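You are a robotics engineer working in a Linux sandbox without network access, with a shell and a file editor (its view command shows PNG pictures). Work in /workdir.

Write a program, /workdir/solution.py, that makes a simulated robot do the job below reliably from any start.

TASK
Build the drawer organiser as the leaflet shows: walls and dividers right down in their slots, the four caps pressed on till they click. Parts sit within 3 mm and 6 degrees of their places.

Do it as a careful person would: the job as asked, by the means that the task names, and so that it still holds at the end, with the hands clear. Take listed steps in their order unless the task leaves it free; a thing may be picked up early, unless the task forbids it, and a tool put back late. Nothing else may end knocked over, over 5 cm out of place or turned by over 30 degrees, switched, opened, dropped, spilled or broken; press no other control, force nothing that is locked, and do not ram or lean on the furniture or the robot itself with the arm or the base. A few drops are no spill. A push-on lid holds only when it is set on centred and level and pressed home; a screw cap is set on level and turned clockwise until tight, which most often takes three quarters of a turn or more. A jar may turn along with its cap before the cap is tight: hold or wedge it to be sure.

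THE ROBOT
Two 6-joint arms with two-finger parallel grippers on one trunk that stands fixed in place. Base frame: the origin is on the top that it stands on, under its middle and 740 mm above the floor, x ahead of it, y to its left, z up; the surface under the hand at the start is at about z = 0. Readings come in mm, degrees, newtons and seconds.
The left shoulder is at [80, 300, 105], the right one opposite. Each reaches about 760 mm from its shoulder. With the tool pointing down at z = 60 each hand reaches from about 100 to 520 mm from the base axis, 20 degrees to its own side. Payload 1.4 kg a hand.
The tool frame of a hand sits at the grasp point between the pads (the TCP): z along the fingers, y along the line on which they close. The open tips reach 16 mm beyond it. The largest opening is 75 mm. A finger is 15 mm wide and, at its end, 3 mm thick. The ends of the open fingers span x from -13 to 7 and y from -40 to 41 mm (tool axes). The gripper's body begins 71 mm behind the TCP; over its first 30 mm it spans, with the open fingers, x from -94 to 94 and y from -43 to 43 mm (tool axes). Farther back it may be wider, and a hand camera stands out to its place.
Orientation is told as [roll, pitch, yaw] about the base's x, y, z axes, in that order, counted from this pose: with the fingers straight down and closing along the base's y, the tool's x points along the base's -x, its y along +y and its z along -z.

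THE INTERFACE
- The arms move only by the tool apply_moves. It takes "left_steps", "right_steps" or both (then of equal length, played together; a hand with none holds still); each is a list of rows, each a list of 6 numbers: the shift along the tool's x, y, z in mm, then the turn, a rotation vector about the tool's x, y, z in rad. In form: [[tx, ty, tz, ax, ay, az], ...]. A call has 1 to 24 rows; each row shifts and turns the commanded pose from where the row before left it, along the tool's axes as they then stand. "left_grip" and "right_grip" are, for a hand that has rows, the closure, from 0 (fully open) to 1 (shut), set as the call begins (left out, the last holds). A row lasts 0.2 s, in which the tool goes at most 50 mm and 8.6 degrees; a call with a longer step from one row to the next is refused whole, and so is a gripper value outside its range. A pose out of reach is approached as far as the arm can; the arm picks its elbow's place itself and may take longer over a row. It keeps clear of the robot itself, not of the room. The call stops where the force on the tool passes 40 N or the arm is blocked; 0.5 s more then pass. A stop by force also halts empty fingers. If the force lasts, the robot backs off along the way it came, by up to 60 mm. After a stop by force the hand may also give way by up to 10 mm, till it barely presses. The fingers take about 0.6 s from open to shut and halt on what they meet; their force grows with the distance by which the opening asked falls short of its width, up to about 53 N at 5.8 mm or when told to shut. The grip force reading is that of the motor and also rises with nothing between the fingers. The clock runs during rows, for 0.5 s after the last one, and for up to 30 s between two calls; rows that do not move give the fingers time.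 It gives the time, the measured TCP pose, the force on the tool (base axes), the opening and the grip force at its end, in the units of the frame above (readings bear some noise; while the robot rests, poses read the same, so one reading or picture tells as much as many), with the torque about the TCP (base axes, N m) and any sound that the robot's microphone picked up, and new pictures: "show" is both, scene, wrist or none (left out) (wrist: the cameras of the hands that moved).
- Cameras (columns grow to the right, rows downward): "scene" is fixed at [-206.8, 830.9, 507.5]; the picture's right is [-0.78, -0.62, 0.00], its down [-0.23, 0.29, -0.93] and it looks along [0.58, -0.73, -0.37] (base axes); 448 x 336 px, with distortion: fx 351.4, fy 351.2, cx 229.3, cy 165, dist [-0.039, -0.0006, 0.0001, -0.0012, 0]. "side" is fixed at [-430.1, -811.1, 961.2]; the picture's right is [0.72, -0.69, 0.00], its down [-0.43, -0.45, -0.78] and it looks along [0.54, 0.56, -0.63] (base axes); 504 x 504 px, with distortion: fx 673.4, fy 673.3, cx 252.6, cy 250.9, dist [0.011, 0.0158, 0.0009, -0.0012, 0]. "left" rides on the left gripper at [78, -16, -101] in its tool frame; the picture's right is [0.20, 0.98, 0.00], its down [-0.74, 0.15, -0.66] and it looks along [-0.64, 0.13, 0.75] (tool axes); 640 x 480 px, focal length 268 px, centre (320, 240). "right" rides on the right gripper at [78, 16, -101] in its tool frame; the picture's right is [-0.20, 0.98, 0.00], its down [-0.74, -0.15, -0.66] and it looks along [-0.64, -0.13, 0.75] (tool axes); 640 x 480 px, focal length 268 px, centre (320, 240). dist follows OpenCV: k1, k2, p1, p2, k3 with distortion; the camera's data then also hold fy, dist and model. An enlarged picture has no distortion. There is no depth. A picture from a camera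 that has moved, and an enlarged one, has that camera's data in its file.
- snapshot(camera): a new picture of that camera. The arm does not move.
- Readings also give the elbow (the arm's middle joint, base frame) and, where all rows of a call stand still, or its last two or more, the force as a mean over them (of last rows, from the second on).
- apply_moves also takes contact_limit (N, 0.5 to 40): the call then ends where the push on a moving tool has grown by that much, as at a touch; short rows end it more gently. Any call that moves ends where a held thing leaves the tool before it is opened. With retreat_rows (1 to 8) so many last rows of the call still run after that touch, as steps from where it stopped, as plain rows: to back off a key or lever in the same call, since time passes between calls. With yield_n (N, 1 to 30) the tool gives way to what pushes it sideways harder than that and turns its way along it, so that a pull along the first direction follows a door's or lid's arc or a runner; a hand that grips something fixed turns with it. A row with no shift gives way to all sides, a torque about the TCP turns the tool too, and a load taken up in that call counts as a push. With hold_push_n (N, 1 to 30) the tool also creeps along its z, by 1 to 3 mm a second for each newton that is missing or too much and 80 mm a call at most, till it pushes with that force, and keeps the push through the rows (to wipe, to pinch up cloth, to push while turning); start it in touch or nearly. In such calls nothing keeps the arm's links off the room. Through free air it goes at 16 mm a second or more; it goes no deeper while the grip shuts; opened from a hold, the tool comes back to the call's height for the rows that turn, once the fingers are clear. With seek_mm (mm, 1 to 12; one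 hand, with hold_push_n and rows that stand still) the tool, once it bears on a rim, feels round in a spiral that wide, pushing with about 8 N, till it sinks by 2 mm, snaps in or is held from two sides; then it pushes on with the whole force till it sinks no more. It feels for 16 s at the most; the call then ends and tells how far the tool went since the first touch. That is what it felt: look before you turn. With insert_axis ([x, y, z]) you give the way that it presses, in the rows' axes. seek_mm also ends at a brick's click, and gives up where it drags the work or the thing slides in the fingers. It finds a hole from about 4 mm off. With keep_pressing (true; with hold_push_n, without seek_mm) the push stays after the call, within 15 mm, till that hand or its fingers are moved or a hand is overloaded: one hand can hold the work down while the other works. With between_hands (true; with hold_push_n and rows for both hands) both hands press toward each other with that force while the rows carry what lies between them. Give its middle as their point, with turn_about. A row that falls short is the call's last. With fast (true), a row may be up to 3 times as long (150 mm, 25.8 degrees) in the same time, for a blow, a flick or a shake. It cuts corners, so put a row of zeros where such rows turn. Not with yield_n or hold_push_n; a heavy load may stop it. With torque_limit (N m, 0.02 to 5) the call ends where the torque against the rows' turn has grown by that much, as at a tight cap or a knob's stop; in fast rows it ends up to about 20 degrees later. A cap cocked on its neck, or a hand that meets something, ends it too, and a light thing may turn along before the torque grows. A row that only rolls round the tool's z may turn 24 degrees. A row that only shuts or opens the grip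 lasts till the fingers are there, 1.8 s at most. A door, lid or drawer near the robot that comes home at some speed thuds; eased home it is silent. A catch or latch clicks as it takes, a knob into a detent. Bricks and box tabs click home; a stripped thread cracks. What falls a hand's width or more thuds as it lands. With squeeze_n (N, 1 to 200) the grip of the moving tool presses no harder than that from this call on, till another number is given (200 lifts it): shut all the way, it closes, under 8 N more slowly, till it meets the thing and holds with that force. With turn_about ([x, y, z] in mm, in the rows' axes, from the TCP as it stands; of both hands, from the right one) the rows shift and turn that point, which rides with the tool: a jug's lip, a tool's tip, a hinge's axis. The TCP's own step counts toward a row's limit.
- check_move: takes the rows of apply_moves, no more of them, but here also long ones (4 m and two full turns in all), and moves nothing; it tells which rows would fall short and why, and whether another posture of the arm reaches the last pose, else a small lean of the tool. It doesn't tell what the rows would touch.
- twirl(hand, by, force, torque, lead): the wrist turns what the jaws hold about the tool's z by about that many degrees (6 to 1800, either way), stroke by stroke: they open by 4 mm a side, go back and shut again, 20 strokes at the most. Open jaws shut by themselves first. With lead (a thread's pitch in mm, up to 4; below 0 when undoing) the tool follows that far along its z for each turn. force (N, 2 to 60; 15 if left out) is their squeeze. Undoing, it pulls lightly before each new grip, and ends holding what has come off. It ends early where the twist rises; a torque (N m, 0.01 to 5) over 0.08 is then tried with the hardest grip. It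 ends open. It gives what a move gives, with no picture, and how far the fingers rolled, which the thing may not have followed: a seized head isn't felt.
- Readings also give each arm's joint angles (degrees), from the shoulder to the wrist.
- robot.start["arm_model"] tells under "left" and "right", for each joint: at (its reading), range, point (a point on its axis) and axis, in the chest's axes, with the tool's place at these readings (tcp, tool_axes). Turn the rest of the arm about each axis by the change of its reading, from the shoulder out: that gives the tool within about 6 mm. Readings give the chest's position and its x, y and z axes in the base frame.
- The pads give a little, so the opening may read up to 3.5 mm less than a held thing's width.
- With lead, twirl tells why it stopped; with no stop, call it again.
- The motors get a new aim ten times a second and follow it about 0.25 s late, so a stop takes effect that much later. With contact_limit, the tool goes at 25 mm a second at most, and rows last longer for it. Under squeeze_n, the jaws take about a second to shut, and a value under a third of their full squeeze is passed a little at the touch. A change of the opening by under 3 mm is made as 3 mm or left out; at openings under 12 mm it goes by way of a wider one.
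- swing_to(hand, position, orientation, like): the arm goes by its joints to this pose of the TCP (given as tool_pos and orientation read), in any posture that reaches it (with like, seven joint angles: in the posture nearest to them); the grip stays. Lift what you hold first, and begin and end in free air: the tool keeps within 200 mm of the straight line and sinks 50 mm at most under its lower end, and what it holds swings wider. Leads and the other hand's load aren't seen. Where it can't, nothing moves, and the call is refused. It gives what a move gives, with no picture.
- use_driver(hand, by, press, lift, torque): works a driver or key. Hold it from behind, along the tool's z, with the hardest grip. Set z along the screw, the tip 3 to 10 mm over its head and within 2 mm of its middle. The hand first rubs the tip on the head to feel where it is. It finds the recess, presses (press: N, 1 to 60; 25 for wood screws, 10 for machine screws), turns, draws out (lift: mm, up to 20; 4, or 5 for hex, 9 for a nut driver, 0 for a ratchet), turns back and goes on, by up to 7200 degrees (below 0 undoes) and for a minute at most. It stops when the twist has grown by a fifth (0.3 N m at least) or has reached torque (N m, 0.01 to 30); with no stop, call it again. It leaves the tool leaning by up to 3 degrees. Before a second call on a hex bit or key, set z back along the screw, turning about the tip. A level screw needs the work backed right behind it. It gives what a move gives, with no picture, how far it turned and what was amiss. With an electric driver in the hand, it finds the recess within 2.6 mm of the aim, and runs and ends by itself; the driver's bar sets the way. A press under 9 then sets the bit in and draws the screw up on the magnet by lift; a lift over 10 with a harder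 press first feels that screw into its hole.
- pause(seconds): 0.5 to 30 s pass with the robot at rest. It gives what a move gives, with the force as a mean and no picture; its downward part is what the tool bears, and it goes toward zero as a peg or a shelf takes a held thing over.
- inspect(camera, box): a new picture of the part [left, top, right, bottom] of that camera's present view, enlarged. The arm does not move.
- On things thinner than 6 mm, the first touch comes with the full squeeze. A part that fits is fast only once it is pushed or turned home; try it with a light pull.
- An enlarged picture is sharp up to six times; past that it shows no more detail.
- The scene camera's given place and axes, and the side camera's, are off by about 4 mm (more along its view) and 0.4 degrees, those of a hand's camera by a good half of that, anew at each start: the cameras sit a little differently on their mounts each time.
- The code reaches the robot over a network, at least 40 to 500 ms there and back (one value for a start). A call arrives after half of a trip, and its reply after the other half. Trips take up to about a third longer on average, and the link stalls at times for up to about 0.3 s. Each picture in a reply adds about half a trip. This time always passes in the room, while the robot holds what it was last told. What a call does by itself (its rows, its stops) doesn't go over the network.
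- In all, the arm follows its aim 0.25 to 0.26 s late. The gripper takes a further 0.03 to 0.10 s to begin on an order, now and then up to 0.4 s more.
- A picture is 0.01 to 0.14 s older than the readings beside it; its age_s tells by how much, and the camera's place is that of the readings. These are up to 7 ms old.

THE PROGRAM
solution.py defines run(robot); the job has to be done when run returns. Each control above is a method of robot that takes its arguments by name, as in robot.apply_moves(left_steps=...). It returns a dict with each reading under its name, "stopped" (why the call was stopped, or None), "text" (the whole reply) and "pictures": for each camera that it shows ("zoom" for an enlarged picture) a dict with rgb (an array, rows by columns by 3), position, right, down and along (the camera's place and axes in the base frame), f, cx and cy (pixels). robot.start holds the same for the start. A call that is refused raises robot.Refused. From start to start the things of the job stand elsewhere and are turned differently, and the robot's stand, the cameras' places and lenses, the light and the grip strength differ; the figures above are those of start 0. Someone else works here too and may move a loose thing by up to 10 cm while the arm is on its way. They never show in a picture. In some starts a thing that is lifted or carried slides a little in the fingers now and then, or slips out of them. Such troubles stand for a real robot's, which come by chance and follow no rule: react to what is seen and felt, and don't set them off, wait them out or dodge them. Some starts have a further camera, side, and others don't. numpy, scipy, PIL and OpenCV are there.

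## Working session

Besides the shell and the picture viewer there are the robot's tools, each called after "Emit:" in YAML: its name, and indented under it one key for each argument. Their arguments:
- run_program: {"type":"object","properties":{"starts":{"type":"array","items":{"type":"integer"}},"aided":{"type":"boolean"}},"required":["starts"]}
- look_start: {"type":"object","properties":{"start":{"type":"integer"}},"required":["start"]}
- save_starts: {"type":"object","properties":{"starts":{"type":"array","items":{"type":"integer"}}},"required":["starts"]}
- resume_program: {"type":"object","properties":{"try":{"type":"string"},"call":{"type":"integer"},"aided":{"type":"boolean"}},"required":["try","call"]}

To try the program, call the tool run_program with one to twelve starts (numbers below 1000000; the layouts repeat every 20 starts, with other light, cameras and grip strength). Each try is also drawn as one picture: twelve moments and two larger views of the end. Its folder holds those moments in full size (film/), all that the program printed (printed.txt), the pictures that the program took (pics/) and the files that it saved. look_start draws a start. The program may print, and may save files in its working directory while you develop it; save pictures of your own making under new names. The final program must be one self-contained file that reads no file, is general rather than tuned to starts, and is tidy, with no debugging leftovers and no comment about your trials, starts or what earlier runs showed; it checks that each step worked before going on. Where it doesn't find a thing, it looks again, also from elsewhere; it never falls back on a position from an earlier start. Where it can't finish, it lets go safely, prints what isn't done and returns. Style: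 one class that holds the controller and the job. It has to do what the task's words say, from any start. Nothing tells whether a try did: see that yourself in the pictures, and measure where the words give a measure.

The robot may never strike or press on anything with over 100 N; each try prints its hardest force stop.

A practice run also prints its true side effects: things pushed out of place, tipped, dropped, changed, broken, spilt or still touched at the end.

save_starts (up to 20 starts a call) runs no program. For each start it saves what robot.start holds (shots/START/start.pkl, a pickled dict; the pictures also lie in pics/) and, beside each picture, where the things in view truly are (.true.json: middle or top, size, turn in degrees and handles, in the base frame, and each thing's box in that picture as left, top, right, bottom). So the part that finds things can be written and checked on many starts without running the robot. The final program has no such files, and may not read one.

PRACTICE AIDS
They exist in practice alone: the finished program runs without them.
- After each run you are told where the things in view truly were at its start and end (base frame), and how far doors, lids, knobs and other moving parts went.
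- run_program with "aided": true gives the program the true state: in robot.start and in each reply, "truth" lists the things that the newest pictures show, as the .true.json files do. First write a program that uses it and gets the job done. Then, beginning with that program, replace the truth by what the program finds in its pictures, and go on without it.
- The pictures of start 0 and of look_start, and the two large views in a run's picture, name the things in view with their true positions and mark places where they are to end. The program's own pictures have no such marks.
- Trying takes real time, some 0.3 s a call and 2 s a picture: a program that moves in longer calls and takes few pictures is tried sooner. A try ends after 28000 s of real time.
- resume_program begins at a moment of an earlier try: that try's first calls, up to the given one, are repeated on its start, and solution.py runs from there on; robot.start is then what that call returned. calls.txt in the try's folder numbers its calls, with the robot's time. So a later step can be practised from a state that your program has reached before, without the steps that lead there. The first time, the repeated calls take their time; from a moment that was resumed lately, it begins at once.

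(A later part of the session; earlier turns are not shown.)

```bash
        if clearance(self.room(), goal[None], hand_spheres(hand, 36))[0] < 0:
            return False
        if not self.line(hand, shift(z=4) @ goal, pace=6):
            return False
        self.settle(hand, shift(z=3) @ goal, np.vstack([feet, feet + 60 * part.hold[:3, 2]]), 1.5, 1.5)
        self.press(hand, [(shift(z=-3) @ goal, 0, 5)], feet.mean(0))
        if not self.holding(hand):
            return False
        part.pose = shift(*self.miss(hand, goal, feet).mean(0) * [1, 1, 0]) @ T
        part.state, part.sure = "loose", True
        self.let_go(hand, part.hold)
        return True

    def lay_down(self, hand):
        """Lays the held part on a free spot of the table, however it then comes to rest."""
        part, draw, spheres = self.arms[hand].part, self.random.uniform, self.bulk(hand, 50)
        tools = (shift(draw(200, 500, 6000), draw(-400, 400, 6000)) @ turn("z", draw(-180, 180, 6000))
                 @ turn("y", draw(-60, 40, 6000)) @ turn("x", draw(-60, 60, 6000)) @ DOWN)
        tools = shift(z=1 - clearance(make_room([]), tools, spheres, enough=200)) @ tools
        tools = tools[np.minimum(self.leeway(hand, tools), self.leeway(hand, shift(z=40) @ tools)) > 6]
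        cost = middle_of(part.shape, tools @ part.hold)[:, 2] - clearance(self.room(), tools, spheres, False, 60)
        for goal in tools[np.argsort(cost)[:8]]:
            if self.holding(hand) and self.travel(hand, self.joints_for(hand, shift(z=40) @ goal)):
                self.line(hand, goal, pace=6)
                break
        if self.holding(hand):
            part.pose, part.state, part.sought = self.whereabouts(part), "lost", False
            self.let_go(hand, part.hold)

    def hand_over(self, giver, T, grasp):
        part, taker = self.arms[giver].part, OTHER[giver]
        before = part.hold
        if not self.bring(giver, T):
            return False
        if not self.check_hold(giver, False):
            self.check_hold(giver, self.witness(giver))
        if not self.holding(giver) or apart(part.shape, part.hold, before) > 3:
            return False
        if not self.grip(taker, part, grasp):
            return False
        self.let_go(giver, before, -self.tool(giver)[:3, 2])
        self.rest(giver)
        return True

    def take_aim(self, hand, careful):
        """Sees where the bottom and the held part are; returns whether both are sure."""
        if not careful and self.follow_bottom(hand) and self.check_hold(hand, False):
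            return True
        witnessed = self.witness(hand)
        found = [self.follow_bottom(each) for each in [OTHER[hand]] * witnessed + [hand]]
        return any(found) and self.holding(hand) and self.check_hold(hand, witnessed)

    def put(self, hand, place):
        """Puts the held part into its place and lets go; returns whether it went in."""
        part, snaps = self.arms[hand].part, self.snaps
        above = place @ shift(z=MOUTHS[part.kind][0] + 12)
        for attempt in range(3):
            expected = self.bottom() @ above @ inverse(part.hold)
            if not self.bring(hand, self.bottom() @ above, 4 if part.kind in SMALL else 12):
                return False
            if not self.take_aim(hand, attempt or part.failures or part.kind in SMALL):
                return False
            if apart(part.shape, self.bottom() @ above, expected @ part.hold) > 10:
                return False
            if self.insert(hand, place, attempt + 3 * part.failures) and self.holding(hand):
                self.let_go(hand, part.hold)
                self.note_placed(part, place)
                part.clicked = self.snaps > snaps
                return True
            self.shaken = True
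            if not self.holding(hand):
                return False
            rise = above[2, 3] - place[2, 3] - self.feet(hand, place)[:, 2].min()
            self.send_joints(hand, [self.arms[hand].joints])
            self.line(hand, shift(z=rise) @ self.tool(hand), pace=4)
            if not self.holding(hand):
                return False
        return False

    def note_placed(self, part, place):
        """Adds a part to the assembly or, with no place, takes it out."""
        part.state, part.place = "loose" if place is None else "placed", place
        self.assembly = joined([(SHAPES["bottom"], EYE)] + [(other.shape, other.place) for other in self.parts
                                                            if other.state == "placed"])
        self.unsettle(.5, .2)

    # -----------------------------------------------------------------------------------------
    # Working with shut fingertips

    def hover_over(self, top, way=np.zeros(3)):
        """Takes a hand's shut fingertips over the point top, so that they can press there and go
        on by way. Returns the hand, its pose at the touch and the point that touches, or None."""
        draw, room = self.random.uniform, self.room()
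        turns = turn("z", draw(-180, 180, 4000)) @ turn("y", draw(-60, 35, 4000)) @ turn("x", draw(-30, 30, 4000)) @ DOWN
        tips = np.array([(x, y, 16) for x in (-6, 4.5) for y in (-2.5, 2.5)])
        shares = np.exp(-carry(turns, tips - tips.mean(0))[..., 2] / .6)
        shares /= shares.sum(1, keepdims=True)
        points = shares @ tips
        vague = (shares * norm(tips - points[:, None])).sum(1)
        tools, choices = shift(*top) @ turns @ pose(position=-points), []
        for hand in SIDE:
            keep = np.min([self.leeway(hand, shift(*step) @ tools) for step in (way, way * 0, (0, 0, 18))], 0) > 6
            for step in (way * 0, way / 2, way):
                keep[keep] = clearance(room, shift(*step + [0, 0, 5]) @ tools[keep], hand_spheres(hand, 0)) > 2
            for index in np.flatnonzero(keep)[:250]:
                levers = jacobian(self.frames(hand, self.joints_for(hand, tools[index])), top)[2] / RAD / 1000
                give = 30 * np.abs(levers / STIFFNESS)
                choices.append((give.max() + .3 * norm(give) + .5 * vague[index], hand, index))
        for cost, hand, index in sorted(choices)[:3]:
            if self.travel(hand, self.joints_for(hand, shift(z=16) @ tools[index]), 0):
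                say("tip", hand, float(cost), float(vague[index]))
                return hand, tools[index], points[index]
        return None

    def push_home(self, part, spot, forces):
        """Presses on a spot of a placed part, harder and harder until it clicks."""
        before, snaps = self.bottom(), self.snaps
        part.pushes += 1
        reach = self.hover_over(carry(before @ part.place, spot[None])[0])
        if reach is None:
            return
        hand, goal, point = reach
        self.follow_bottom(hand)
        goal = self.bottom() @ inverse(before) @ goal
        if self.line(hand, shift(z=4) @ goal, pace=5):
            self.settle(hand, shift(z=4) @ goal, point[None], 1, 2)
            self.press(hand, [(goal, 3, 3)], point)
            for force in forces:
                if self.snaps > snaps or not self.press(hand, [(goal, force, 4 if force < 30 else 1)], point):
                    break
                say("push", hand, force, self.miss(hand, goal, point[None]), np.array(self.reply[hand + "_force"]))
            self.press(hand, [(goal, 0, 4)], point)
        self.line(hand, shift(z=25) @ goal, pace=6)
        part.clicked |= self.snaps > snaps

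    def press_cap(self, cap):
        self.push_home(cap, np.r_[2 * DITHER[cap.pushes], 10], (18, 27, 36, 44))

    def drag(self, part):
        """Drags a part that no hand can grip towards a spot where one can."""
        kind, room = part.kind, self.room(part)
        ways = carry(turn("z", self.random.uniform(0, 360, 16)), np.array([[35, 0, 0]]))[:, 0]
        spheres = np.c_[part.shape.points[::3], np.zeros(len(part.shape.points[::3]))]
        poses = pose(position=ways) @ part.pose
        cost = np.min([self.effort(hand, kind, poses, GRASPS[kind].poses, room, STAND_OFF).min(1) for hand in SIDE], 0)
        cost = (np.minimum(cost, 10) - clearance(room, poses, spheres, False) / 4
                + norm(poses[:, :2, 3] - [330, 0]) / 50 + self.random.uniform(0, 2, len(ways)))
        middle = middle_of(part.shape, part.pose)
        column = middle + np.outer(np.arange(60), [0, 0, 1])
        inside = clearance(make_room([(part.shape, part.pose)]), pose(position=column), np.zeros((1, 4)), False) < 0
        part.sure, part.failures = False, part.failures + 1
        for way in ways[np.argsort(cost)[:4]]:
            reach = self.hover_over(column[inside.sum()], way)
            if reach:
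                hand, goal, point = reach
                say("DRAG", kind, way)
                self.line(hand, shift(z=3) @ goal, pace=5)
                self.press(hand, [(goal, 4, 3), (shift(*1.3 * way) @ goal, 4, 10), (shift(*way) @ goal, 0, 3)], point)
                self.line(hand, shift(z=25) @ self.tool(hand), pace=6)
                part.pose = shift(*way * .7) @ part.pose
                return

    # -----------------------------------------------------------------------------------------
    # The job

    def open_places(self, kinds):
        return [(kind, place) for kind in kinds for place in PLACES[kind] if not any(
            norm(part.place[:3, 3] - place[:3, 3]) < 1 for part in self.all_of(kind, "placed"))]

    def next_step(self):
        return next((kinds for kinds in STEPS if self.open_places(kinds)), None)

    def hardship(self, kind, place):
        """What it costs the better hand to put a part into this place."""
        grasps, room = GRASPS[kind], self.room(*self.parts)
        return min((grasps.cost + self.seat_effort(hand, kind, place, grasps.poses, room)).min() for hand in SIDE)

    def choose_direction(self):
        """Turns the bottom's frame half round if the notched panels are easier to bring that way."""
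        costs = []
        for _ in range(2):
            self.state[-1] += 180
            costs.append(sum(min(self.plan(self.all_of(kind, "loose")[0], place).cost, 50)
                             for kind in ("long wall", "long divider") for place in PLACES[kind]))
        say("direction", np.array(costs))
        self.state[-1] += 180 * (costs[0] < costs[1])

    def look_again(self, kind):
        """Brings what is known of the parts of this kind up to date."""
        for part in self.all_of(kind, "loose"):
            if not part.sure and (part.failures or not any(other.sure for other in self.all_of(kind, "loose"))):
                fit = self.examine(part, part.pose)
                part.state, part.pose = ("loose", fit.pose) if fit else ("lost", part.pose)
                part.sure, part.sought = True, False
        lost = self.all_of(kind, "lost")
        if lost and not (all(part.sought for part in lost) and self.all_of(kind, "loose")):
            below = middle_of(SHAPES[kind], lost[0].pose) * [1, 1, 0] + [0, 0, 30]
            self.find_lost(kind, self.look_round(5) + self.look_at(below, 130, count=4))
        # A part that slipped from the fingers may have fallen into its place.
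        for part, (_, place) in product(self.all_of(kind, "loose"), self.open_places([kind])):
            gaps = apart(part.shape, self.bottom() @ place @ ALIKE[kind], part.pose)
            if gaps.min() < 4:
                self.note_placed(part, place @ ALIKE[kind][gaps.argmin()])

    def choose(self, kinds, parts):
        """The plan for the hardest open place that one of these parts can be brought to, or None."""
        places = sorted(self.open_places(kinds), key=lambda item: -self.hardship(*item))
        places.sort(key=lambda item: not (parts[0].state == "held" and item[1] is self.aim))
        best = Record(cost=np.inf)
        for care, (kind, place) in product((1, .3), places):
            for part in parts:
                if part.kind == kind and best.cost > 4.5:
                    plan = self.plan(part, place, care)
                    if plan.cost < best.cost:
                        best, best.part, self.aim = plan, part, place
            if best.cost < np.inf:
                return best
        return None

    def advance(self, kinds):
        """Makes one move towards filling a place of these kinds."""
        holder = [hand for hand in SIDE if self.holding(hand)]
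        for kind in () if holder else kinds:
            self.look_again(kind)
        loose = [part for kind in kinds for part in self.all_of(kind, "loose")]
        parts = [self.arms[hand].part for hand in holder] or [part for part in loose if part.sure]
        if not parts:
            return
        plan = self.choose(kinds, parts)
        if holder and (plan is None or parts[0].failures > 3):
            say("LAY DOWN", self.robot.n)
            parts[0].failures = 0
            return self.lay_down(holder[0])
        if plan is None:
            return self.drag(min(parts, key=lambda part: part.failures))
        part = plan.part
        say("PLAN", self.robot.n, part.kind, part.state, part.pose[:3, 3].round(), "->", self.aim[:2, 3], plan.hand, plan.move, float(plan.cost), clock())
        if not holder:
            done = self.pick_up(plan.hand, part, plan.grasp)
        elif plan.move == "put":
            done = self.put(plan.hand, plan.goal)
        elif plan.move == "set down":
            done = self.set_down(plan.hand, plan.goal)
        else:
            done = self.hand_over(plan.hand, plan.goal, plan.next_grasp)
        part.failures = 0 if done else part.failures + 1
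        if not done:
            failed(self)
        if part.state == "placed" and part.kind == "cap" and not part.clicked:
            self.press_cap(part)

    def view_assembly(self):
        """A view of the whole assembly from each hand."""
        views = []
        for hand in [*SIDE] * 2:
            middle = self.bottom()[:3, 3] + [0, 0, 60]
            if len(views) < 2 and self.travel(hand, self.vantage(hand, middle, views, 1, 280), 0):
                view = self.follow_bottom(hand)
                if view:
                    view.seen_from = inverse(self.bottom()) @ view.pose
                    views.append(view)
        for view in views:
            view.pose = self.bottom() @ view.seen_from
        return views

    def review(self):
        """Checks that every placed part sits right down. One that doesn't is pressed, and at last
        counts as loose again. Returns whether all was well."""
        views, well, self.shaken = self.view_assembly(), True, False
        if not views:
            raise RuntimeError("the bottom was lost from sight")
        fits = [(part, self.check_seat(part, views)) for part in self.parts if part.state == "placed"]
        for part, fit in fits:
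            if fit.quality < .4 or fit.heights.max() > 2:
                middle = middle_of(part.shape, self.whereabouts(part))
                fit = self.check_seat(part, self.look_at(middle, part.shape.radius + 15, count=2))
            gone, high = fit.quality < .25 and fit.count > 20, fit.heights.max() > 2.2
            if gone or high and part.pushes > 2:
                say("UNSEATED", part.kind)
                self.note_placed(part, None)
                part.pose, part.sure, part.failures, part.pushes, part.clicked = fit.pose, False, 1, 0, False
            elif part.kind == "cap" and not part.clicked and part.pushes < 5:
                self.press_cap(part)
            elif high:
                say("HIGH", part.kind)
                foot, top = FEET[part.kind][fit.heights.argmax()], part.shape.solids[0, 1, 2]
                self.push_home(part, np.array([.7 * foot[0], 0, top + fit.heights.max()]), (8, 15))
            else:
                continue
            well = False
        return well

    def build(self):
        self.get_bearings()
        self.survey()
        self.choose_direction()
        idle = 0
        while idle < PATIENCE:
            kinds, placed = self.next_step(), sum(part.state == "placed" for part in self.parts)
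            if kinds:
                checkpoint(self, kinds[0][:4] + kinds[0][-4:])
                self.advance(kinds)
            elif self.review():
                return
            idle = 0 if sum(part.state == "placed" for part in self.parts) > placed else idle + 1
            empty = not any(self.holding(hand) for hand in SIDE)
            if empty and self.next_step() and (self.shaken or self.next_step() != kinds):
                self.review()
        raise RuntimeError("no progress after many tries")

    def run(self):
        try:
            self.build()
        except RuntimeError as trouble:
            print("Stopped:", trouble)
        for hand in SIDE:
            if self.holding(hand):
                self.lay_down(hand)
        for hand in SIDE:
            self.rest(hand)
        undone = [kind for kind, _ in self.open_places(PLACES)]
        undone += ["click of a cap" for cap in self.all_of("cap", "placed") if not cap.clicked]
        print("Not done: " + ", ".join(undone) if undone else "The organiser is built.")
E
python3 - <<'E'
def sub(f,a,b,n=1):
    s=open(f).read(); assert a in s,(f,a); open(f,'w').write(s.replace(a,b,n))
sub('src/d_grasps.py','LEAN = 10\n','''# How many moves in a row may pass without a part going in.
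PATIENCE = 24

LEAN = 10
''')
s=open('devkit.py').read()
i=s.index("import sys\n"); j=s.index("def pack(v)")
s=s[:s.index("def checkpoint(b,name)")]+'''T0=time.time(); CKS=set()
def clock(): return 't%.0f cpu%.0f'%((time.time()-T0)/60,time.process_time())
def say(*a):
    with open('say.txt','a') as o: print(*[np.round(x,1).ravel() if isinstance(x,np.ndarray) else '%.2f'%x if isinstance(x,float) else x for x in a],file=o)
def checkpoint(b,name):
    if name in CKS: return
    CKS.add(name); pickle.dump(({k:v for k,v in b.__dict__.items() if k not in('robot','reply')},b.robot.n),open(f'ck_{name}.pkl','wb')); say('checkpoint',name,b.robot.n,clock())
def restore(b,path):
    d,n=pickle.load(open(path,'rb')); b.__dict__.update(d); b.robot.n=n
def verdict(b):
    checkpoint(b,'end'); print('failed',open('say.txt').read().count('FAILED'))
'''+s[j:]
s=s.replace("raise Stuck(","raise RuntimeError(").replace("FAILS[0]>=7","FAILS[0]>=MAXFAIL").replace("FAILS=[0]","FAILS=[0]; MAXFAIL=9")
s=s.replace("np.hstack([overlay(v,pieces) for v in vs]))","np.hstack([overlay(v,pieces) for v in vs[-4:]]))")
s=s.replace("others=[(s.boxes,T) for s,T in others]","others=[(s.boxes,s.solids,T) for s,T in others],truth=b.robot.truth,bottom=b.bottom()")
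s=s.replace("p.__dict__.setdefault('checked',False)","p.__dict__.update({**vars(make_part(p.kind,p.pose)),**vars(p)})").replace("; b.note_assembly()","; b.assembly=joined([(SHAPES['bottom'],EYE)]+[(p.shape,p.place) for p in b.parts if p.state=='placed'])")
open('devkit.py','w').write(s)
open('main.py','w').write('''def run(robot):
    b=Builder(Counting(robot))
    try: b.run()
    finally: verdict(b)
''')
open('res.py','w').write('''def run(robot):
    b=resume(robot,CK)
    try: b.run()
    finally: verdict(b)
''')
s=open('mock.py').read()
s=s.replace("dbg.say=say;","dbg.say=say; dbg.clock=lambda:''; dbg.failed=lambda b:say('FAILED');")
s=s.replace("    def examine(s,kind,c,part=None): return Record(pose=part.pose)","""    def examine(s,part,T,quick=False): return Record(pose=part.pose)
    def view_assembly(s): return [1]
    def check_seat(s,*a): return Record(quality=1,count=99,heights=np.zeros(2))
    def press(s,hand,stages,point,**o):
        s.snaps+=stages[0][1]>10
        return Builder.press(s,hand,stages,point,**o)""")
s=s.replace("b.aim=None\n","""b.aim=None; b.shaken=False; b.snaps=0
    for p in b.parts: p.shape=SHAPES[p.kind]; p.__dict__.update({**vars(make_part(p.kind,p.pose)),**vars(p)})
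""").replace("    b.build()","    b.run()").replace("'push','LOST'","'LOST','DRAG','LAY DOWN'")
open('mock.py','w').write(s)
E
./build.sh main.py; export OMP_NUM_THREADS=1 OPENBLAS_NUM_THREADS=1; timeout 550 python3 mock.py ../runs/030_start107/ck_postpost.pkl | grep -v held | tail -22
```

```text
2264 ../solution.py
PLAN 343 cross divider loose [ 359. -349.   10.] -> [45.8  0. ] right put 3.22  cpu 17
PLAN 362 cap loose [494. 365.  18.] -> [-123.  -88.] left put 6.10  cpu 18
PLAN 385 cap loose [463. 319.  19.] -> [123. -88.] left put 3.90  cpu 19
DRAG cap [34.3  7.2  0. ] cpu 20
PLAN 412 cap loose [445. 461.  18.] -> [-123.   88.] left put 3.34  cpu 20
DRAG cap [-27.7  21.4   0. ] cpu 22
DRAG cap [35.  -0.9  0. ] cpu 22
DRAG cap [ 32.8 -12.1   0. ] cpu 22
DRAG cap [ 29.1 -19.4   0. ] cpu 23
DRAG cap [  8.1 -34.1   0. ] cpu 23
DRAG cap [  9.6 -33.7   0. ] cpu 23
DRAG cap [  6.8 -34.3   0. ] cpu 23
DRAG cap [-19.2 -29.2   0. ] cpu 24
DRAG cap [ 16.8 -30.7   0. ] cpu 24
DRAG cap [-29.6 -18.6   0. ] cpu 24
DRAG cap [ 6.2 34.4  0. ] cpu 25
DRAG cap [ 7.1 34.3  0. ] cpu 25
DRAG cap [  8.  -34.1   0. ] cpu 25
DRAG cap [  5.8 -34.5   0. ] cpu 26
DRAG cap [-21.9 -27.3   0. ] cpu 26
DRAG cap [ -9.9 -33.6   0. ] cpu 26
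DRAG cap [  9.7 -33.6   0. ] cpu 26Traceback (most recent call last):
  File "/workdir/dev/mock.py", line 38, in <module>
    b.run()
    ~~~~~^^
  File "/tmp/all_src.py", line 2197, in run
    self.build()
    ~~~~~~~~~~^^
  File "/tmp/all_src.py", line 2186, in build
    self.advance(kinds)
    ~~~~~~~~~~~~^^^^^^^
  File "/tmp/all_src.py", line 2119, in advance
    return self.drag(min(parts, key=lambda part: part.failures))
           ~~~~~~~~~^^^^^^^^^^^^^^^^^^^^^^^^^^^^^^^^^^^^^^^^^^^^
  File "/tmp/all_src.py", line 2043, in drag
    self.line(hand, shift(z=25) @ self.tool(hand), pace=6)
    ~~~~~~~~~^^^^^^^^^^^^^^^^^^^^^^^^^^^^^^^^^^^^^^^^^^^^^
  File "/tmp/all_src.py", line 1187, in line
    return reached[0] and self.send_joints(hand, joints[reached], **options) and reached[-1]
                          ~~~~~~~~~~~~~~~~^^^^^^^^^^^^^^^^^^^^^^^^^^^^^^^^^^
  File "/tmp/all_src.py", line 1177, in send_joints
    return self.send(hand, links(hand, np.clip(joints, JOINT_LOW, JOINT_HIGH))[-1], **options)
           ~~~~~~~~~^^^^^^^^^^^^^^^^^^^^^^^^^^^^^^^^^^^^^^^^^^^^^^^^^^^^^^^^^^^^^^^^^^^^^^^^^^
  File "/workdir/dev/mock.py", line 14, in send
    assert np.isfinite(j).all()
           ~~~~~~~~~~~~~~~~~~^^
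AssertionError
```

```bash
cd /workdir; ls dev dev/src runs | head -120; wc -l dev/src/*; nproc; free -m; df -h /workdir | tail -1
```

```text
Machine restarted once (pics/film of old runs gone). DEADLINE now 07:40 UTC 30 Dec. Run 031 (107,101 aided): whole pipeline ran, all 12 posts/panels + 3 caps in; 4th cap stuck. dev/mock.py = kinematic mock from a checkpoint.
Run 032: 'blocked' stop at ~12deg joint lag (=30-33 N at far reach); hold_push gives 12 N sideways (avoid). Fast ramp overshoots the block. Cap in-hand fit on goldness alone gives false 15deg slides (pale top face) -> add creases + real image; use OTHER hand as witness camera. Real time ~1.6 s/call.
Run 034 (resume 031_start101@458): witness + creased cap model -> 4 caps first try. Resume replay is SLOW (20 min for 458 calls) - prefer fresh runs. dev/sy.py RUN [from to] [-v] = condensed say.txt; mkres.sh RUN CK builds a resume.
dev:
base0.py
build.sh
cal1.pkl
cal1.py
cal2.py
cal3.pkl
cal3.py
cal4.py
ck.py
d4.py
d5.py
dbg.py
devkit.py
ex1.py
ex1run.py
ex2run.py
ex3.py
ex4.py
ex5.py
kin.py
m.png
m2.png
main.py
mkres.sh
mock.py
mont.py
off.py
plot.py
res.py
src
src_031
summ.py
sy.py
t.py
t2.py
t3.py
vis.py

dev/src:
a_geometry.py
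b_shapes.py
c_vision.py
c_z_find.py
d_grasps.py
e_state.py
f_motion.py
g_look.py
h_plan.py
i_insert.py
j_job.py

runs:
002_start1
003_start1
004_start2
005_start13
005_start3
005_start7
006_start5
007_start20
007_start21
007_start22
007_start23
007_start24
007_start25
007_start26
007_start27
007_start28
007_start29
008_start30
008_start31
008_start32
008_start33
008_start34
008_start35
008_start36
008_start37
008_start38
008_start39
009_start7
010_start13
010_start7
011_start13
011_start7
012_start7
013_start7
014_start7
015_start7
016_start7
017_start7
018_start7
019_start7
020_start7
021_start7
022_start7
023_start7
024_start7
025_start7
026_start7
027_start7
028_start100
028_start101
028_start102
028_start103
028_start104
028_start105
028_start106
028_start107
028_start108
028_start109
029_start110
029_start111
029_start112
029_start117
029_start118
029_start119
030_start101
030_start107
031_start101
   153 dev/src/a_geometry.py
   195 dev/src/b_shapes.py
   244 dev/src/c_vision.py
   232 dev/src/c_z_find.py
   160 dev/src/d_grasps.py
   159 dev/src/e_state.py
   165 dev/src/f_motion.py
   299 dev/src/g_look.py
   132 dev/src/h_plan.py
    66 dev/src/i_insert.py
   402 dev/src/j_job.py
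  2207 total
2
               total        used        free      shared  buff/cache   available
Mem:            3984         333        3609          13         261        3651
Swap:              0           0           0
/dev/vda        252G  2.1G   80G   3% /
```

```bash
cd /workdir/dev; cat src/a_geometry.py src/b_shapes.py
```

```text
"""Builds the drawer organiser with two soft arms and their hand cameras.

Lengths are in mm and poses are 4 x 4 matrices; joint angles are in degrees, twists in radians.
The world frame is the base frame with the table top at z = 0.
"""
from itertools import product
from types import SimpleNamespace as Record

import cv2
import numpy as np
from scipy.linalg import block_diag
from scipy.spatial.transform import Rotation

RAD = np.pi / 180
EYE = np.eye(4)


# ---------------------------------------------------------------------------------------------
# Poses (all of these also take stacks)

def pose(rotation=np.eye(3), position=(0, 0, 0)):
    rotation, position = np.asarray(rotation), np.asarray(position)
    out = np.zeros(np.broadcast_shapes(rotation.shape[:-2], position.shape[:-1]) + (4, 4))
    out[..., :3, :3], out[..., :3, 3], out[..., 3, 3] = rotation, position, 1
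    return out


def shift(x=0, y=0, z=0):
    return pose(position=np.stack(np.broadcast_arrays(x, y, z), -1))


def turn(axis, degrees):
    angle = np.radians(degrees)
    i, j = {"x": (1, 2), "y": (2, 0), "z": (0, 1)}[axis]
    out = np.tile(EYE, np.shape(angle) + (1, 1))
    out[..., i, i] = out[..., j, j] = np.cos(angle)
    out[..., j, i], out[..., i, j] = np.sin(angle), -np.sin(angle)
    return out


def inverse(T):
    back = np.swapaxes(T[..., :3, :3], -1, -2)
    return pose(back, -(back @ T[..., :3, 3:])[..., 0])


def carry(T, points):
    return points @ np.swapaxes(T[..., :3, :3], -1, -2) + T[..., None, :3, 3]


def twist(step, centre=np.zeros(3)):
    """The motion that turns by step[3:] about centre and shifts it by step[:3]."""
    step = np.asarray(step, float)
    rotation = Rotation.from_rotvec(step[..., 3:]).as_matrix()
    return pose(rotation, centre + step[..., :3] - (rotation @ centre[..., None])[..., 0])


def untwist(T, centre=np.zeros(3)):
    return np.concatenate([T[..., :3, :3] @ centre + T[..., :3, 3] - centre,
                           Rotation.from_matrix(T[..., :3, :3]).as_rotvec()], -1)


def screws(frame, centre):
    """Columns: the twists about centre for 1 mm along and 1 degree about each axis of frame."""
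    axes = frame[:3, :3]
    return np.block([[axes, np.cross(axes.T, centre - frame[:3, 3]).T * RAD],
                     [0 * axes, axes * RAD]])


def angle_between(A, B):
    cosine = ((A[..., :3, :3] * B[..., :3, :3]).sum((-1, -2)) - 1) / 2
    return np.degrees(np.arccos(np.clip(cosine, -1, 1)))


def norm(vectors):
    return np.sqrt((vectors * vectors).sum(-1))


# ---------------------------------------------------------------------------------------------
# The arm

SIDE = {"left": 1, "right": -1}
OTHER = {"left": "right", "right": "left"}
DOWN = turn("y", 180)
UPPER_ARM, FOREARM, WRIST, ELBOW_BEND = 264.0, 252.3, 74.0, 13.76
TCP = np.array([44.0, 0, 166.3])
JOINT_AXES = [2, 1, 1, 1, 0, 2]
JOINT_LOW = np.array([-140, -88, 2, -88, -88, -118])
JOINT_HIGH = np.array([140, 118, 175, 88, 88, 118])
STIFFNESS = np.array([80, 80, 80, 10, 10, 10]) * RAD  # N m per degree
FRICTION = .2  # degrees by which a joint trails its command

# One arm's calibration: joint offsets, sag under the hand's weight, backlash, a local rest
# that fades as the joints travel, the camera's mount, and the arm's foot.
OFFSET, SAG, PLAY, LOCAL, MOUNT, FOOT = (slice(i, i + 6) for i in range(0, 36, 6))
ARM_DOUBT = np.array([1.2, .6, .8, 2.5, 2, 3, .01, .5, .4, 1.5, 2.2, .3,
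                      .1, .03, .03, .04, .04, .08, .04, .04, .05, .08, .08, .08,
                      1.5, 1.5, 4, .25, .25, .25, 4, 4, 5, .7, .9, .01])
CAMERA = {hand: pose(Rotation.from_matrix([[.2029 * s, -.7386, -.6429], [.9792, .153 * s, .1332 * s],
                                           [0, -.6566, .7543]]).as_matrix(), (78, -16 * s, -101))
          for hand, s in SIDE.items()}


def links(hand, joints):
    """The frames of the six joints and of the tool."""
    a, b, c, d, e, f = np.moveaxis(np.asarray(joints, float), -1, 0)
    frames = [shift(60, 300 * SIDE[hand], 105) @ turn("z", a)]
    for step in (shift(20) @ turn("y", b), shift(z=UPPER_ARM) @ turn("y", c - ELBOW_BEND),
                 shift(z=FOREARM) @ turn("y", d + ELBOW_BEND - 180),
                 shift(z=-WRIST) @ turn("x", e), turn("z", f), DOWN @ shift(*TCP)):
        frames.append(frames[-1] @ step)
    return frames


def solve_joints(hand, tool):
    """The joint angles that put the tool there; NaN beyond the arm's length."""
    wrist = tool[..., :3, 3] - tool[..., :3, :3] @ TCP - [60, 300 * SIDE[hand], 105]
    swing = np.arctan2(wrist[..., 1], wrist[..., 0])
    rest = turn("z", -swing / RAD) @ tool @ DOWN
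    pitch = np.arctan2(rest[..., 0, 2], rest[..., 2, 2])
    lean = np.arcsin(np.clip(-rest[..., 1, 2], -1, 1))
    roll = np.arctan2(rest[..., 1, 0], rest[..., 1, 1])
    out = norm(wrist[..., :2]) - 20 + WRIST * np.sin(pitch)
    up = wrist[..., 2] + WRIST * np.cos(pitch)
    cosine = (out ** 2 + up ** 2 - UPPER_ARM ** 2 - FOREARM ** 2) / (2 * UPPER_ARM * FOREARM)
    elbow = np.arccos(np.where(np.abs(cosine) < .97, cosine, np.nan))
    shoulder = np.arctan2(out, up) - np.arctan2(FOREARM * np.sin(elbow),
                                                UPPER_ARM + FOREARM * np.cos(elbow))
    joints = np.stack([swing, shoulder, elbow, pitch + np.pi - shoulder - elbow, lean, roll], -1)
    return joints / RAD + [0, 0, ELBOW_BEND, -ELBOW_BEND, 0, 0]


def joint_room(joints):
    return np.nan_to_num(np.minimum(joints - JOINT_LOW, JOINT_HIGH - joints).min(-1), nan=-99)


def jacobian(frames, centre):
    """Columns: the twists about centre for one degree of each joint."""
    return np.array([screws(frame, centre)[:, 3 + axis]
                     for frame, axis in zip(frames, JOINT_AXES)]).T


def weight_levers(hand, joints):
    """How far the hand's weight acts from each joint's axis, in metres."""
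    frames = links(hand, joints)
    weight = (frames[-1] @ [-40, 0, -110, 1])[..., :3]
    return np.stack([np.cross(frame[..., :3, axis], frame[..., :3, 3] - weight)[..., 2]
                     for frame, axis in zip(frames, JOINT_AXES)], -1) / 1000


def tool_reading(reply, hand):
    rotation = Rotation.from_euler("xyz", reply[hand + "_orientation"], degrees=True)
    return pose(rotation.as_matrix(), reply[hand + "_tool_pos"]) @ DOWN


# ---------------------------------------------------------------------------------------------
# Shapes: edges to match in pictures, and boxes that hide things and must not be hit

def square(half_x, half_y, z, x=0, y=0):
    return [(x + a * half_x, y + b * half_y, z) for a, b in ((1, 1), (-1, 1), (-1, -1), (1, -1))]


def loft(*loops):
    """The edges of closed loops and of the bars that join each loop to the next."""
    rims = [(loop[i - 1], loop[i]) for loop in loops for i in range(len(loop))]
    return rims + [bar for a, b in zip(loops, loops[1:]) for bar in zip(a, b)]


def make_shape(edges, boxes, spacing, solids=None, normals=None, ridges=0):
    """solids are fewer boxes, for collisions. The edges of a rounded shape have normals and show
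    only in its outline, but for the last few, the ridges, which show between two faces."""
    points, directions, owners = [], [], []
    for index, (a, b) in enumerate(np.array(edges, float)):
        length = norm(b - a)
        if length > 2.5:
            count = max(2, round(length / spacing))
            points.append(a + np.outer((np.arange(count) + .75) / (count + .5), b - a))
            directions.append(np.tile((b - a) / length, (count, 1)))
            owners += [index] * count
    boxes = np.array(boxes, float)
    normals = np.zeros((len(edges), 3)) if normals is None else np.array(normals)
    low, high = boxes[:, 0].min(0), boxes[:, 1].max(0)
    return Record(edges=np.array(edges, float), points=np.vstack(points), boxes=boxes,
                  directions=np.vstack(directions), owners=np.array(owners), normals=normals[owners],
                  ridges=np.array(owners) >= len(edges) - ridges,
                  middle=(low + high) / 2, radius=norm(high - low) / 2, sight=None,
                  solids=boxes if solids is None else np.array(solids, float))


def bottom_shape():
    edges = loft(square(135, 100, 0), square(135, 100, 12))
    for x, y, _ in square(123, 88, 0):
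        edges += loft(square(6.3, 6.3, 12, x, y)) * 2
    return make_shape(edges, [[(-135, -100, 0), (135, 100, 12)]], 4)


def post_shape():
    """Grooves face +x and +y; z = 0 is the shoulder over the peg."""
    g = 3.3
    outline = [(-12, -12), (12, -12), (12, -g), (6, -g), (6, g), (12, g),
               (12, 12), (g, 12), (g, 6), (-g, 6), (-g, 12), (-12, 12)]
    edges = (loft(*([(x, y, z) for x, y in outline] for z in (0, 55))) + loft(square(4.2, 4.2, 55))
             + loft(square(6, 6, 0), square(6, 6, -7.5), square(4.5, 4.5, -9)))
    return make_shape(edges, [[(-12, -12, 0), (12, -g, 55)], [(-12, -12, 0), (-g, 12, 55)],
                              [(g, g, 0), (12, 12, 55)], [(-6, -6, -7.5), (6, 6, 55)],
                              [(-4.5, -4.5, -9), (4.5, 4.5, 0)]], 2.5,
                      [[(-12, -12, 0), (12, 12, 55)], [(-6, -6, -9), (6, 6, 0)]])


def cap_shape(ridges, r=1.4, tip=3.1, taper=1.5):
    edges = loft(square(4, 4, 0), square(4, 4, taper - 8), square(tip, tip, -8))
    normals = [np.zeros(3)] * len(edges)
    core = np.array(loft(square(12 - r, 12 - r, r), square(12 - r, 12 - r, 9 - r)))
    for angle, (a, b) in product(np.radians([9, 33, 57, 81] + [45] * ridges), core):
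        first, second = (np.sign(a - [0, 0, 4.5]) * np.eye(3))[a == b]
        normals.append(np.cos(angle) * first + np.sin(angle) * second)
        edges.append((a + (r - .15) * normals[-1], b + (r - .15) * normals[-1]))
    return make_shape(edges, [[(-11.4, -11.4, .6), (11.4, 11.4, 8.4)], [(-4, -4, taper - 8), (4, 4, 1)],
                              [(-tip, -tip, -8), (tip, tip, 0)]], 3,
                      [[(-12, -12, 0), (12, 12, 9)], [(-4, -4, -8), (4, 4, 0)]], normals, 12 * ridges)


def panel_shape(length, foot, top_notches=(), low_notches=()):
    """A 6 mm board along x with eased edges; its lower half is foot long."""
    def notch(x, z, way):
        return [(x + a * way, z - b * way) for a, b in
                ((4.9, 0), (3.4, 1.5), (3.4, 27.5), (-3.4, 27.5), (-3.4, 1.5), (-4.9, 0))]

    def half(end, notches):
        stops = [-end, *(x + side for x in notches for side in (-3.4, 3.4)), end]
        return zip(stops[::2], stops[1::2])

    face, end = 2.88, [(foot / 2 - 1.5, 0), (foot / 2, 1.5)]
    end += [(foot / 2, 27.5), (length / 2, 27.5)] * (length > foot) + [(length / 2, 55)]
    outline = ([p for x in low_notches for p in notch(x, 0, -1)] + end
               + [p for x in top_notches[::-1] for p in notch(x, 55, 1)]
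               + [(-x, z) for x, z in end[::-1]])
    boxes = ([[(a, -face, 0), (b, face, 28)] for a, b in half(foot / 2, low_notches)]
             + [[(a, -face, 27.5), (b, face, 55)] for a, b in half(length / 2, top_notches)])
    return make_shape(loft(*([(x, y, z) for x, z in outline] for y in (-face, face))), boxes, 4,
                      [[(-length / 2, -3, 0), (length / 2, 3, 55)]])


def joined(pieces):
    """One shape from (shape, pose) pairs that are square to each other."""
    edges = np.vstack([carry(T, shape.edges) for shape, T in pieces if not shape.normals.any()])
    boxes = np.vstack([np.sort(carry(T, shape.boxes), 1) for shape, T in pieces])
    solids = np.vstack([np.sort(carry(T, shape.solids), 1) for shape, T in pieces])
    return make_shape(edges, boxes, 4, solids)


def block_shape(*boxes):
    edges = [edge for (a, b, c), (d, e, f) in boxes for edge in loft(
        *(square((d - a) / 2, (e - b) / 2, z, (a + d) / 2, (b + e) / 2) for z in (c, f)))]
    return make_shape(edges, boxes, 5)


def rack_shape(half_width, front, back, rows, holders, strips=()):
    """A board with pairs of holders for rows of panels, and strips for posts and caps."""
    return block_shape([(-half_width, front, 0), (half_width, back, 9)],
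                       *([(x - 8, y + side - 3.5, 9), (x + 8, y + side + 3.5, 21)]
                         for x in (-holders, holders) for y in rows for side in (-7, 7)),
                       *([(-112, y - 13, 9), (112, y + 13, 18)] for y in strips))


def middle_of(shape, T):
    return carry(T, shape.middle[None])[..., 0, :]


def corners_of(box):
    return np.array(list(product(*box.T)))


def blocked(origins, targets, boxes):
    """Whether one of the boxes lies between each origin and its target."""
    way = targets - origins
    scale = 1 / np.where(np.abs(way) < 1e-9, 1e-9, way)[..., None, :]
    a = (boxes[:, 0] + .1 - origins[..., None, :]) * scale
    b = (boxes[:, 1] - .1 - origins[..., None, :]) * scale
    enter, leave = np.minimum(a, b).max(-1), np.maximum(a, b).min(-1)
    return ((enter < leave) & (enter < 1) & (leave > 0)).any(-1)


def in_sight(shape, index, eyes):
    """Whether these edge points show from the eyes, given in the shape's frame."""
    rays = shape.points[index] - eyes
    facing, along = ((rays * axis[index]).sum(-1) / norm(rays) for axis in (shape.normals, shape.directions))
    free = ~blocked(eyes, eyes + rays * (2 if shape.normals.any() else 1), shape.boxes)
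    return (np.abs(along) < .97) & np.where(shape.ridges[index], facing < -.8 * np.abs(1 - along ** 2) ** .5,
                                            free & (np.abs(facing) < .21))


def sphere_points(count):
    z = 1 - (2 * np.arange(count) + 1) / count
    angle = np.arange(count) * np.pi * (3 - 5 ** .5)
    return np.c_[np.sqrt(1 - z * z) * np.cos(angle), np.sqrt(1 - z * z) * np.sin(angle), z]


COMPASS = sphere_points(300)


def sight_table(shape):
    """A thinned set of the shape's edge points, and which of them show from each COMPASS way."""
    if shape.sight is None:
        pick = np.random.default_rng(0).permutation(len(shape.points))[:440 if shape.normals.any() else 240]
        eyes = shape.middle + COMPASS * max(250, 2 * shape.radius)
        shows = in_sight(shape, pick, eyes[:, None])
        shape.sight = np.float32(shape.points[pick]), np.float32(shape.directions[pick]), shows
    return shape.sight


BAYS = (-70.2, -16, 45.8)
SHAPES = {"bottom": bottom_shape(), "post": post_shape(), "cap": cap_shape(True),
          "long wall": panel_shape(233, 233, BAYS), "short wall": panel_shape(163, 163, (0,)),
          "long divider": panel_shape(252, 239, BAYS),
          "cross divider": panel_shape(182, 169, (), (0,))}
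OUTLINES = {**SHAPES, "cap": cap_shape(False)}

# The two racks, each with the panels that it is loaded with.
RACKS = [(rack_shape(132, -78, 211, (-46, 0, 46), 102, (111, 176)),
          [(kind, shift(0, y, 9.3)) for kind, y in zip(2 * ["long wall"] + ["long divider"], (-46, 0, 46))]),
         (rack_shape(114, -119, 119, (-96, -48, 0, 48, 96), 57),
          [(kind, shift(0, y, 9.3)) for kind, y in zip(2 * ["short wall"] + 3 * ["cross divider"],
                                                       (96, 48, 0, -48, -96))])]

# The leaflet's leaning face, and the stand as a whole; both from the middle of its foot.
SHEET = make_shape(loft([(x, y * .4695, y * .883) for x, y, _ in square(212.5, 152.5, 0, 0, 152.5)]),
                   [[(-212, 0, 0), (212, 1, 1)]], 8)
STAND = block_shape(*([(-215, y * .4695 - 3, 0), (215, 200, y * .883 + 10)] for y in range(0, 305, 12)))

# Each kind's places in the bottom's frame, and the turns that leave it as it is.
CORNERS = [shift(x, y, 12) @ turn("z", 180 + 90 * i) for i, (x, y, _) in enumerate(square(123, 88, 0))]
PLACES = {"post": CORNERS,
          "long wall": [shift(0, y, 12) for y in (-88, 88)],
          "short wall": [shift(x, 0, 12) @ turn("z", 90) for x in (-123, 123)],
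          "long divider": [shift(0, 0, 12)],
          "cross divider": [shift(x, 0, 12) @ turn("z", 90) for x in BAYS],
          "cap": [shift(z=55) @ corner for corner in CORNERS]}
ALIKE = {kind: turn("z", np.arange(0, 360, step)) for kind, step in (
    ("post", 360), ("long wall", 360), ("short wall", 180), ("long divider", 360),
    ("cross divider", 180), ("cap", 90))}
SMALL = ("post", "cap")
STEPS = (("post",), ("long wall", "short wall"), ("long divider",), ("cross divider",), ("cap",))

# The heights over its seat at which a part has to find a mouth, and its lowest points.
MOUTHS = {"post": (9,), "cap": (8,), "long wall": (55,), "short wall": (55,),
          "long divider": (55, 27.5), "cross divider": (55, 27.5)}
FEET = {kind: np.array([(0, 0, -MOUTHS[kind][0])] if kind in SMALL else
                       [(x, 0, 0) for x in SHAPES[kind].solids[0, :, 0]]) for kind in PLACES}
```

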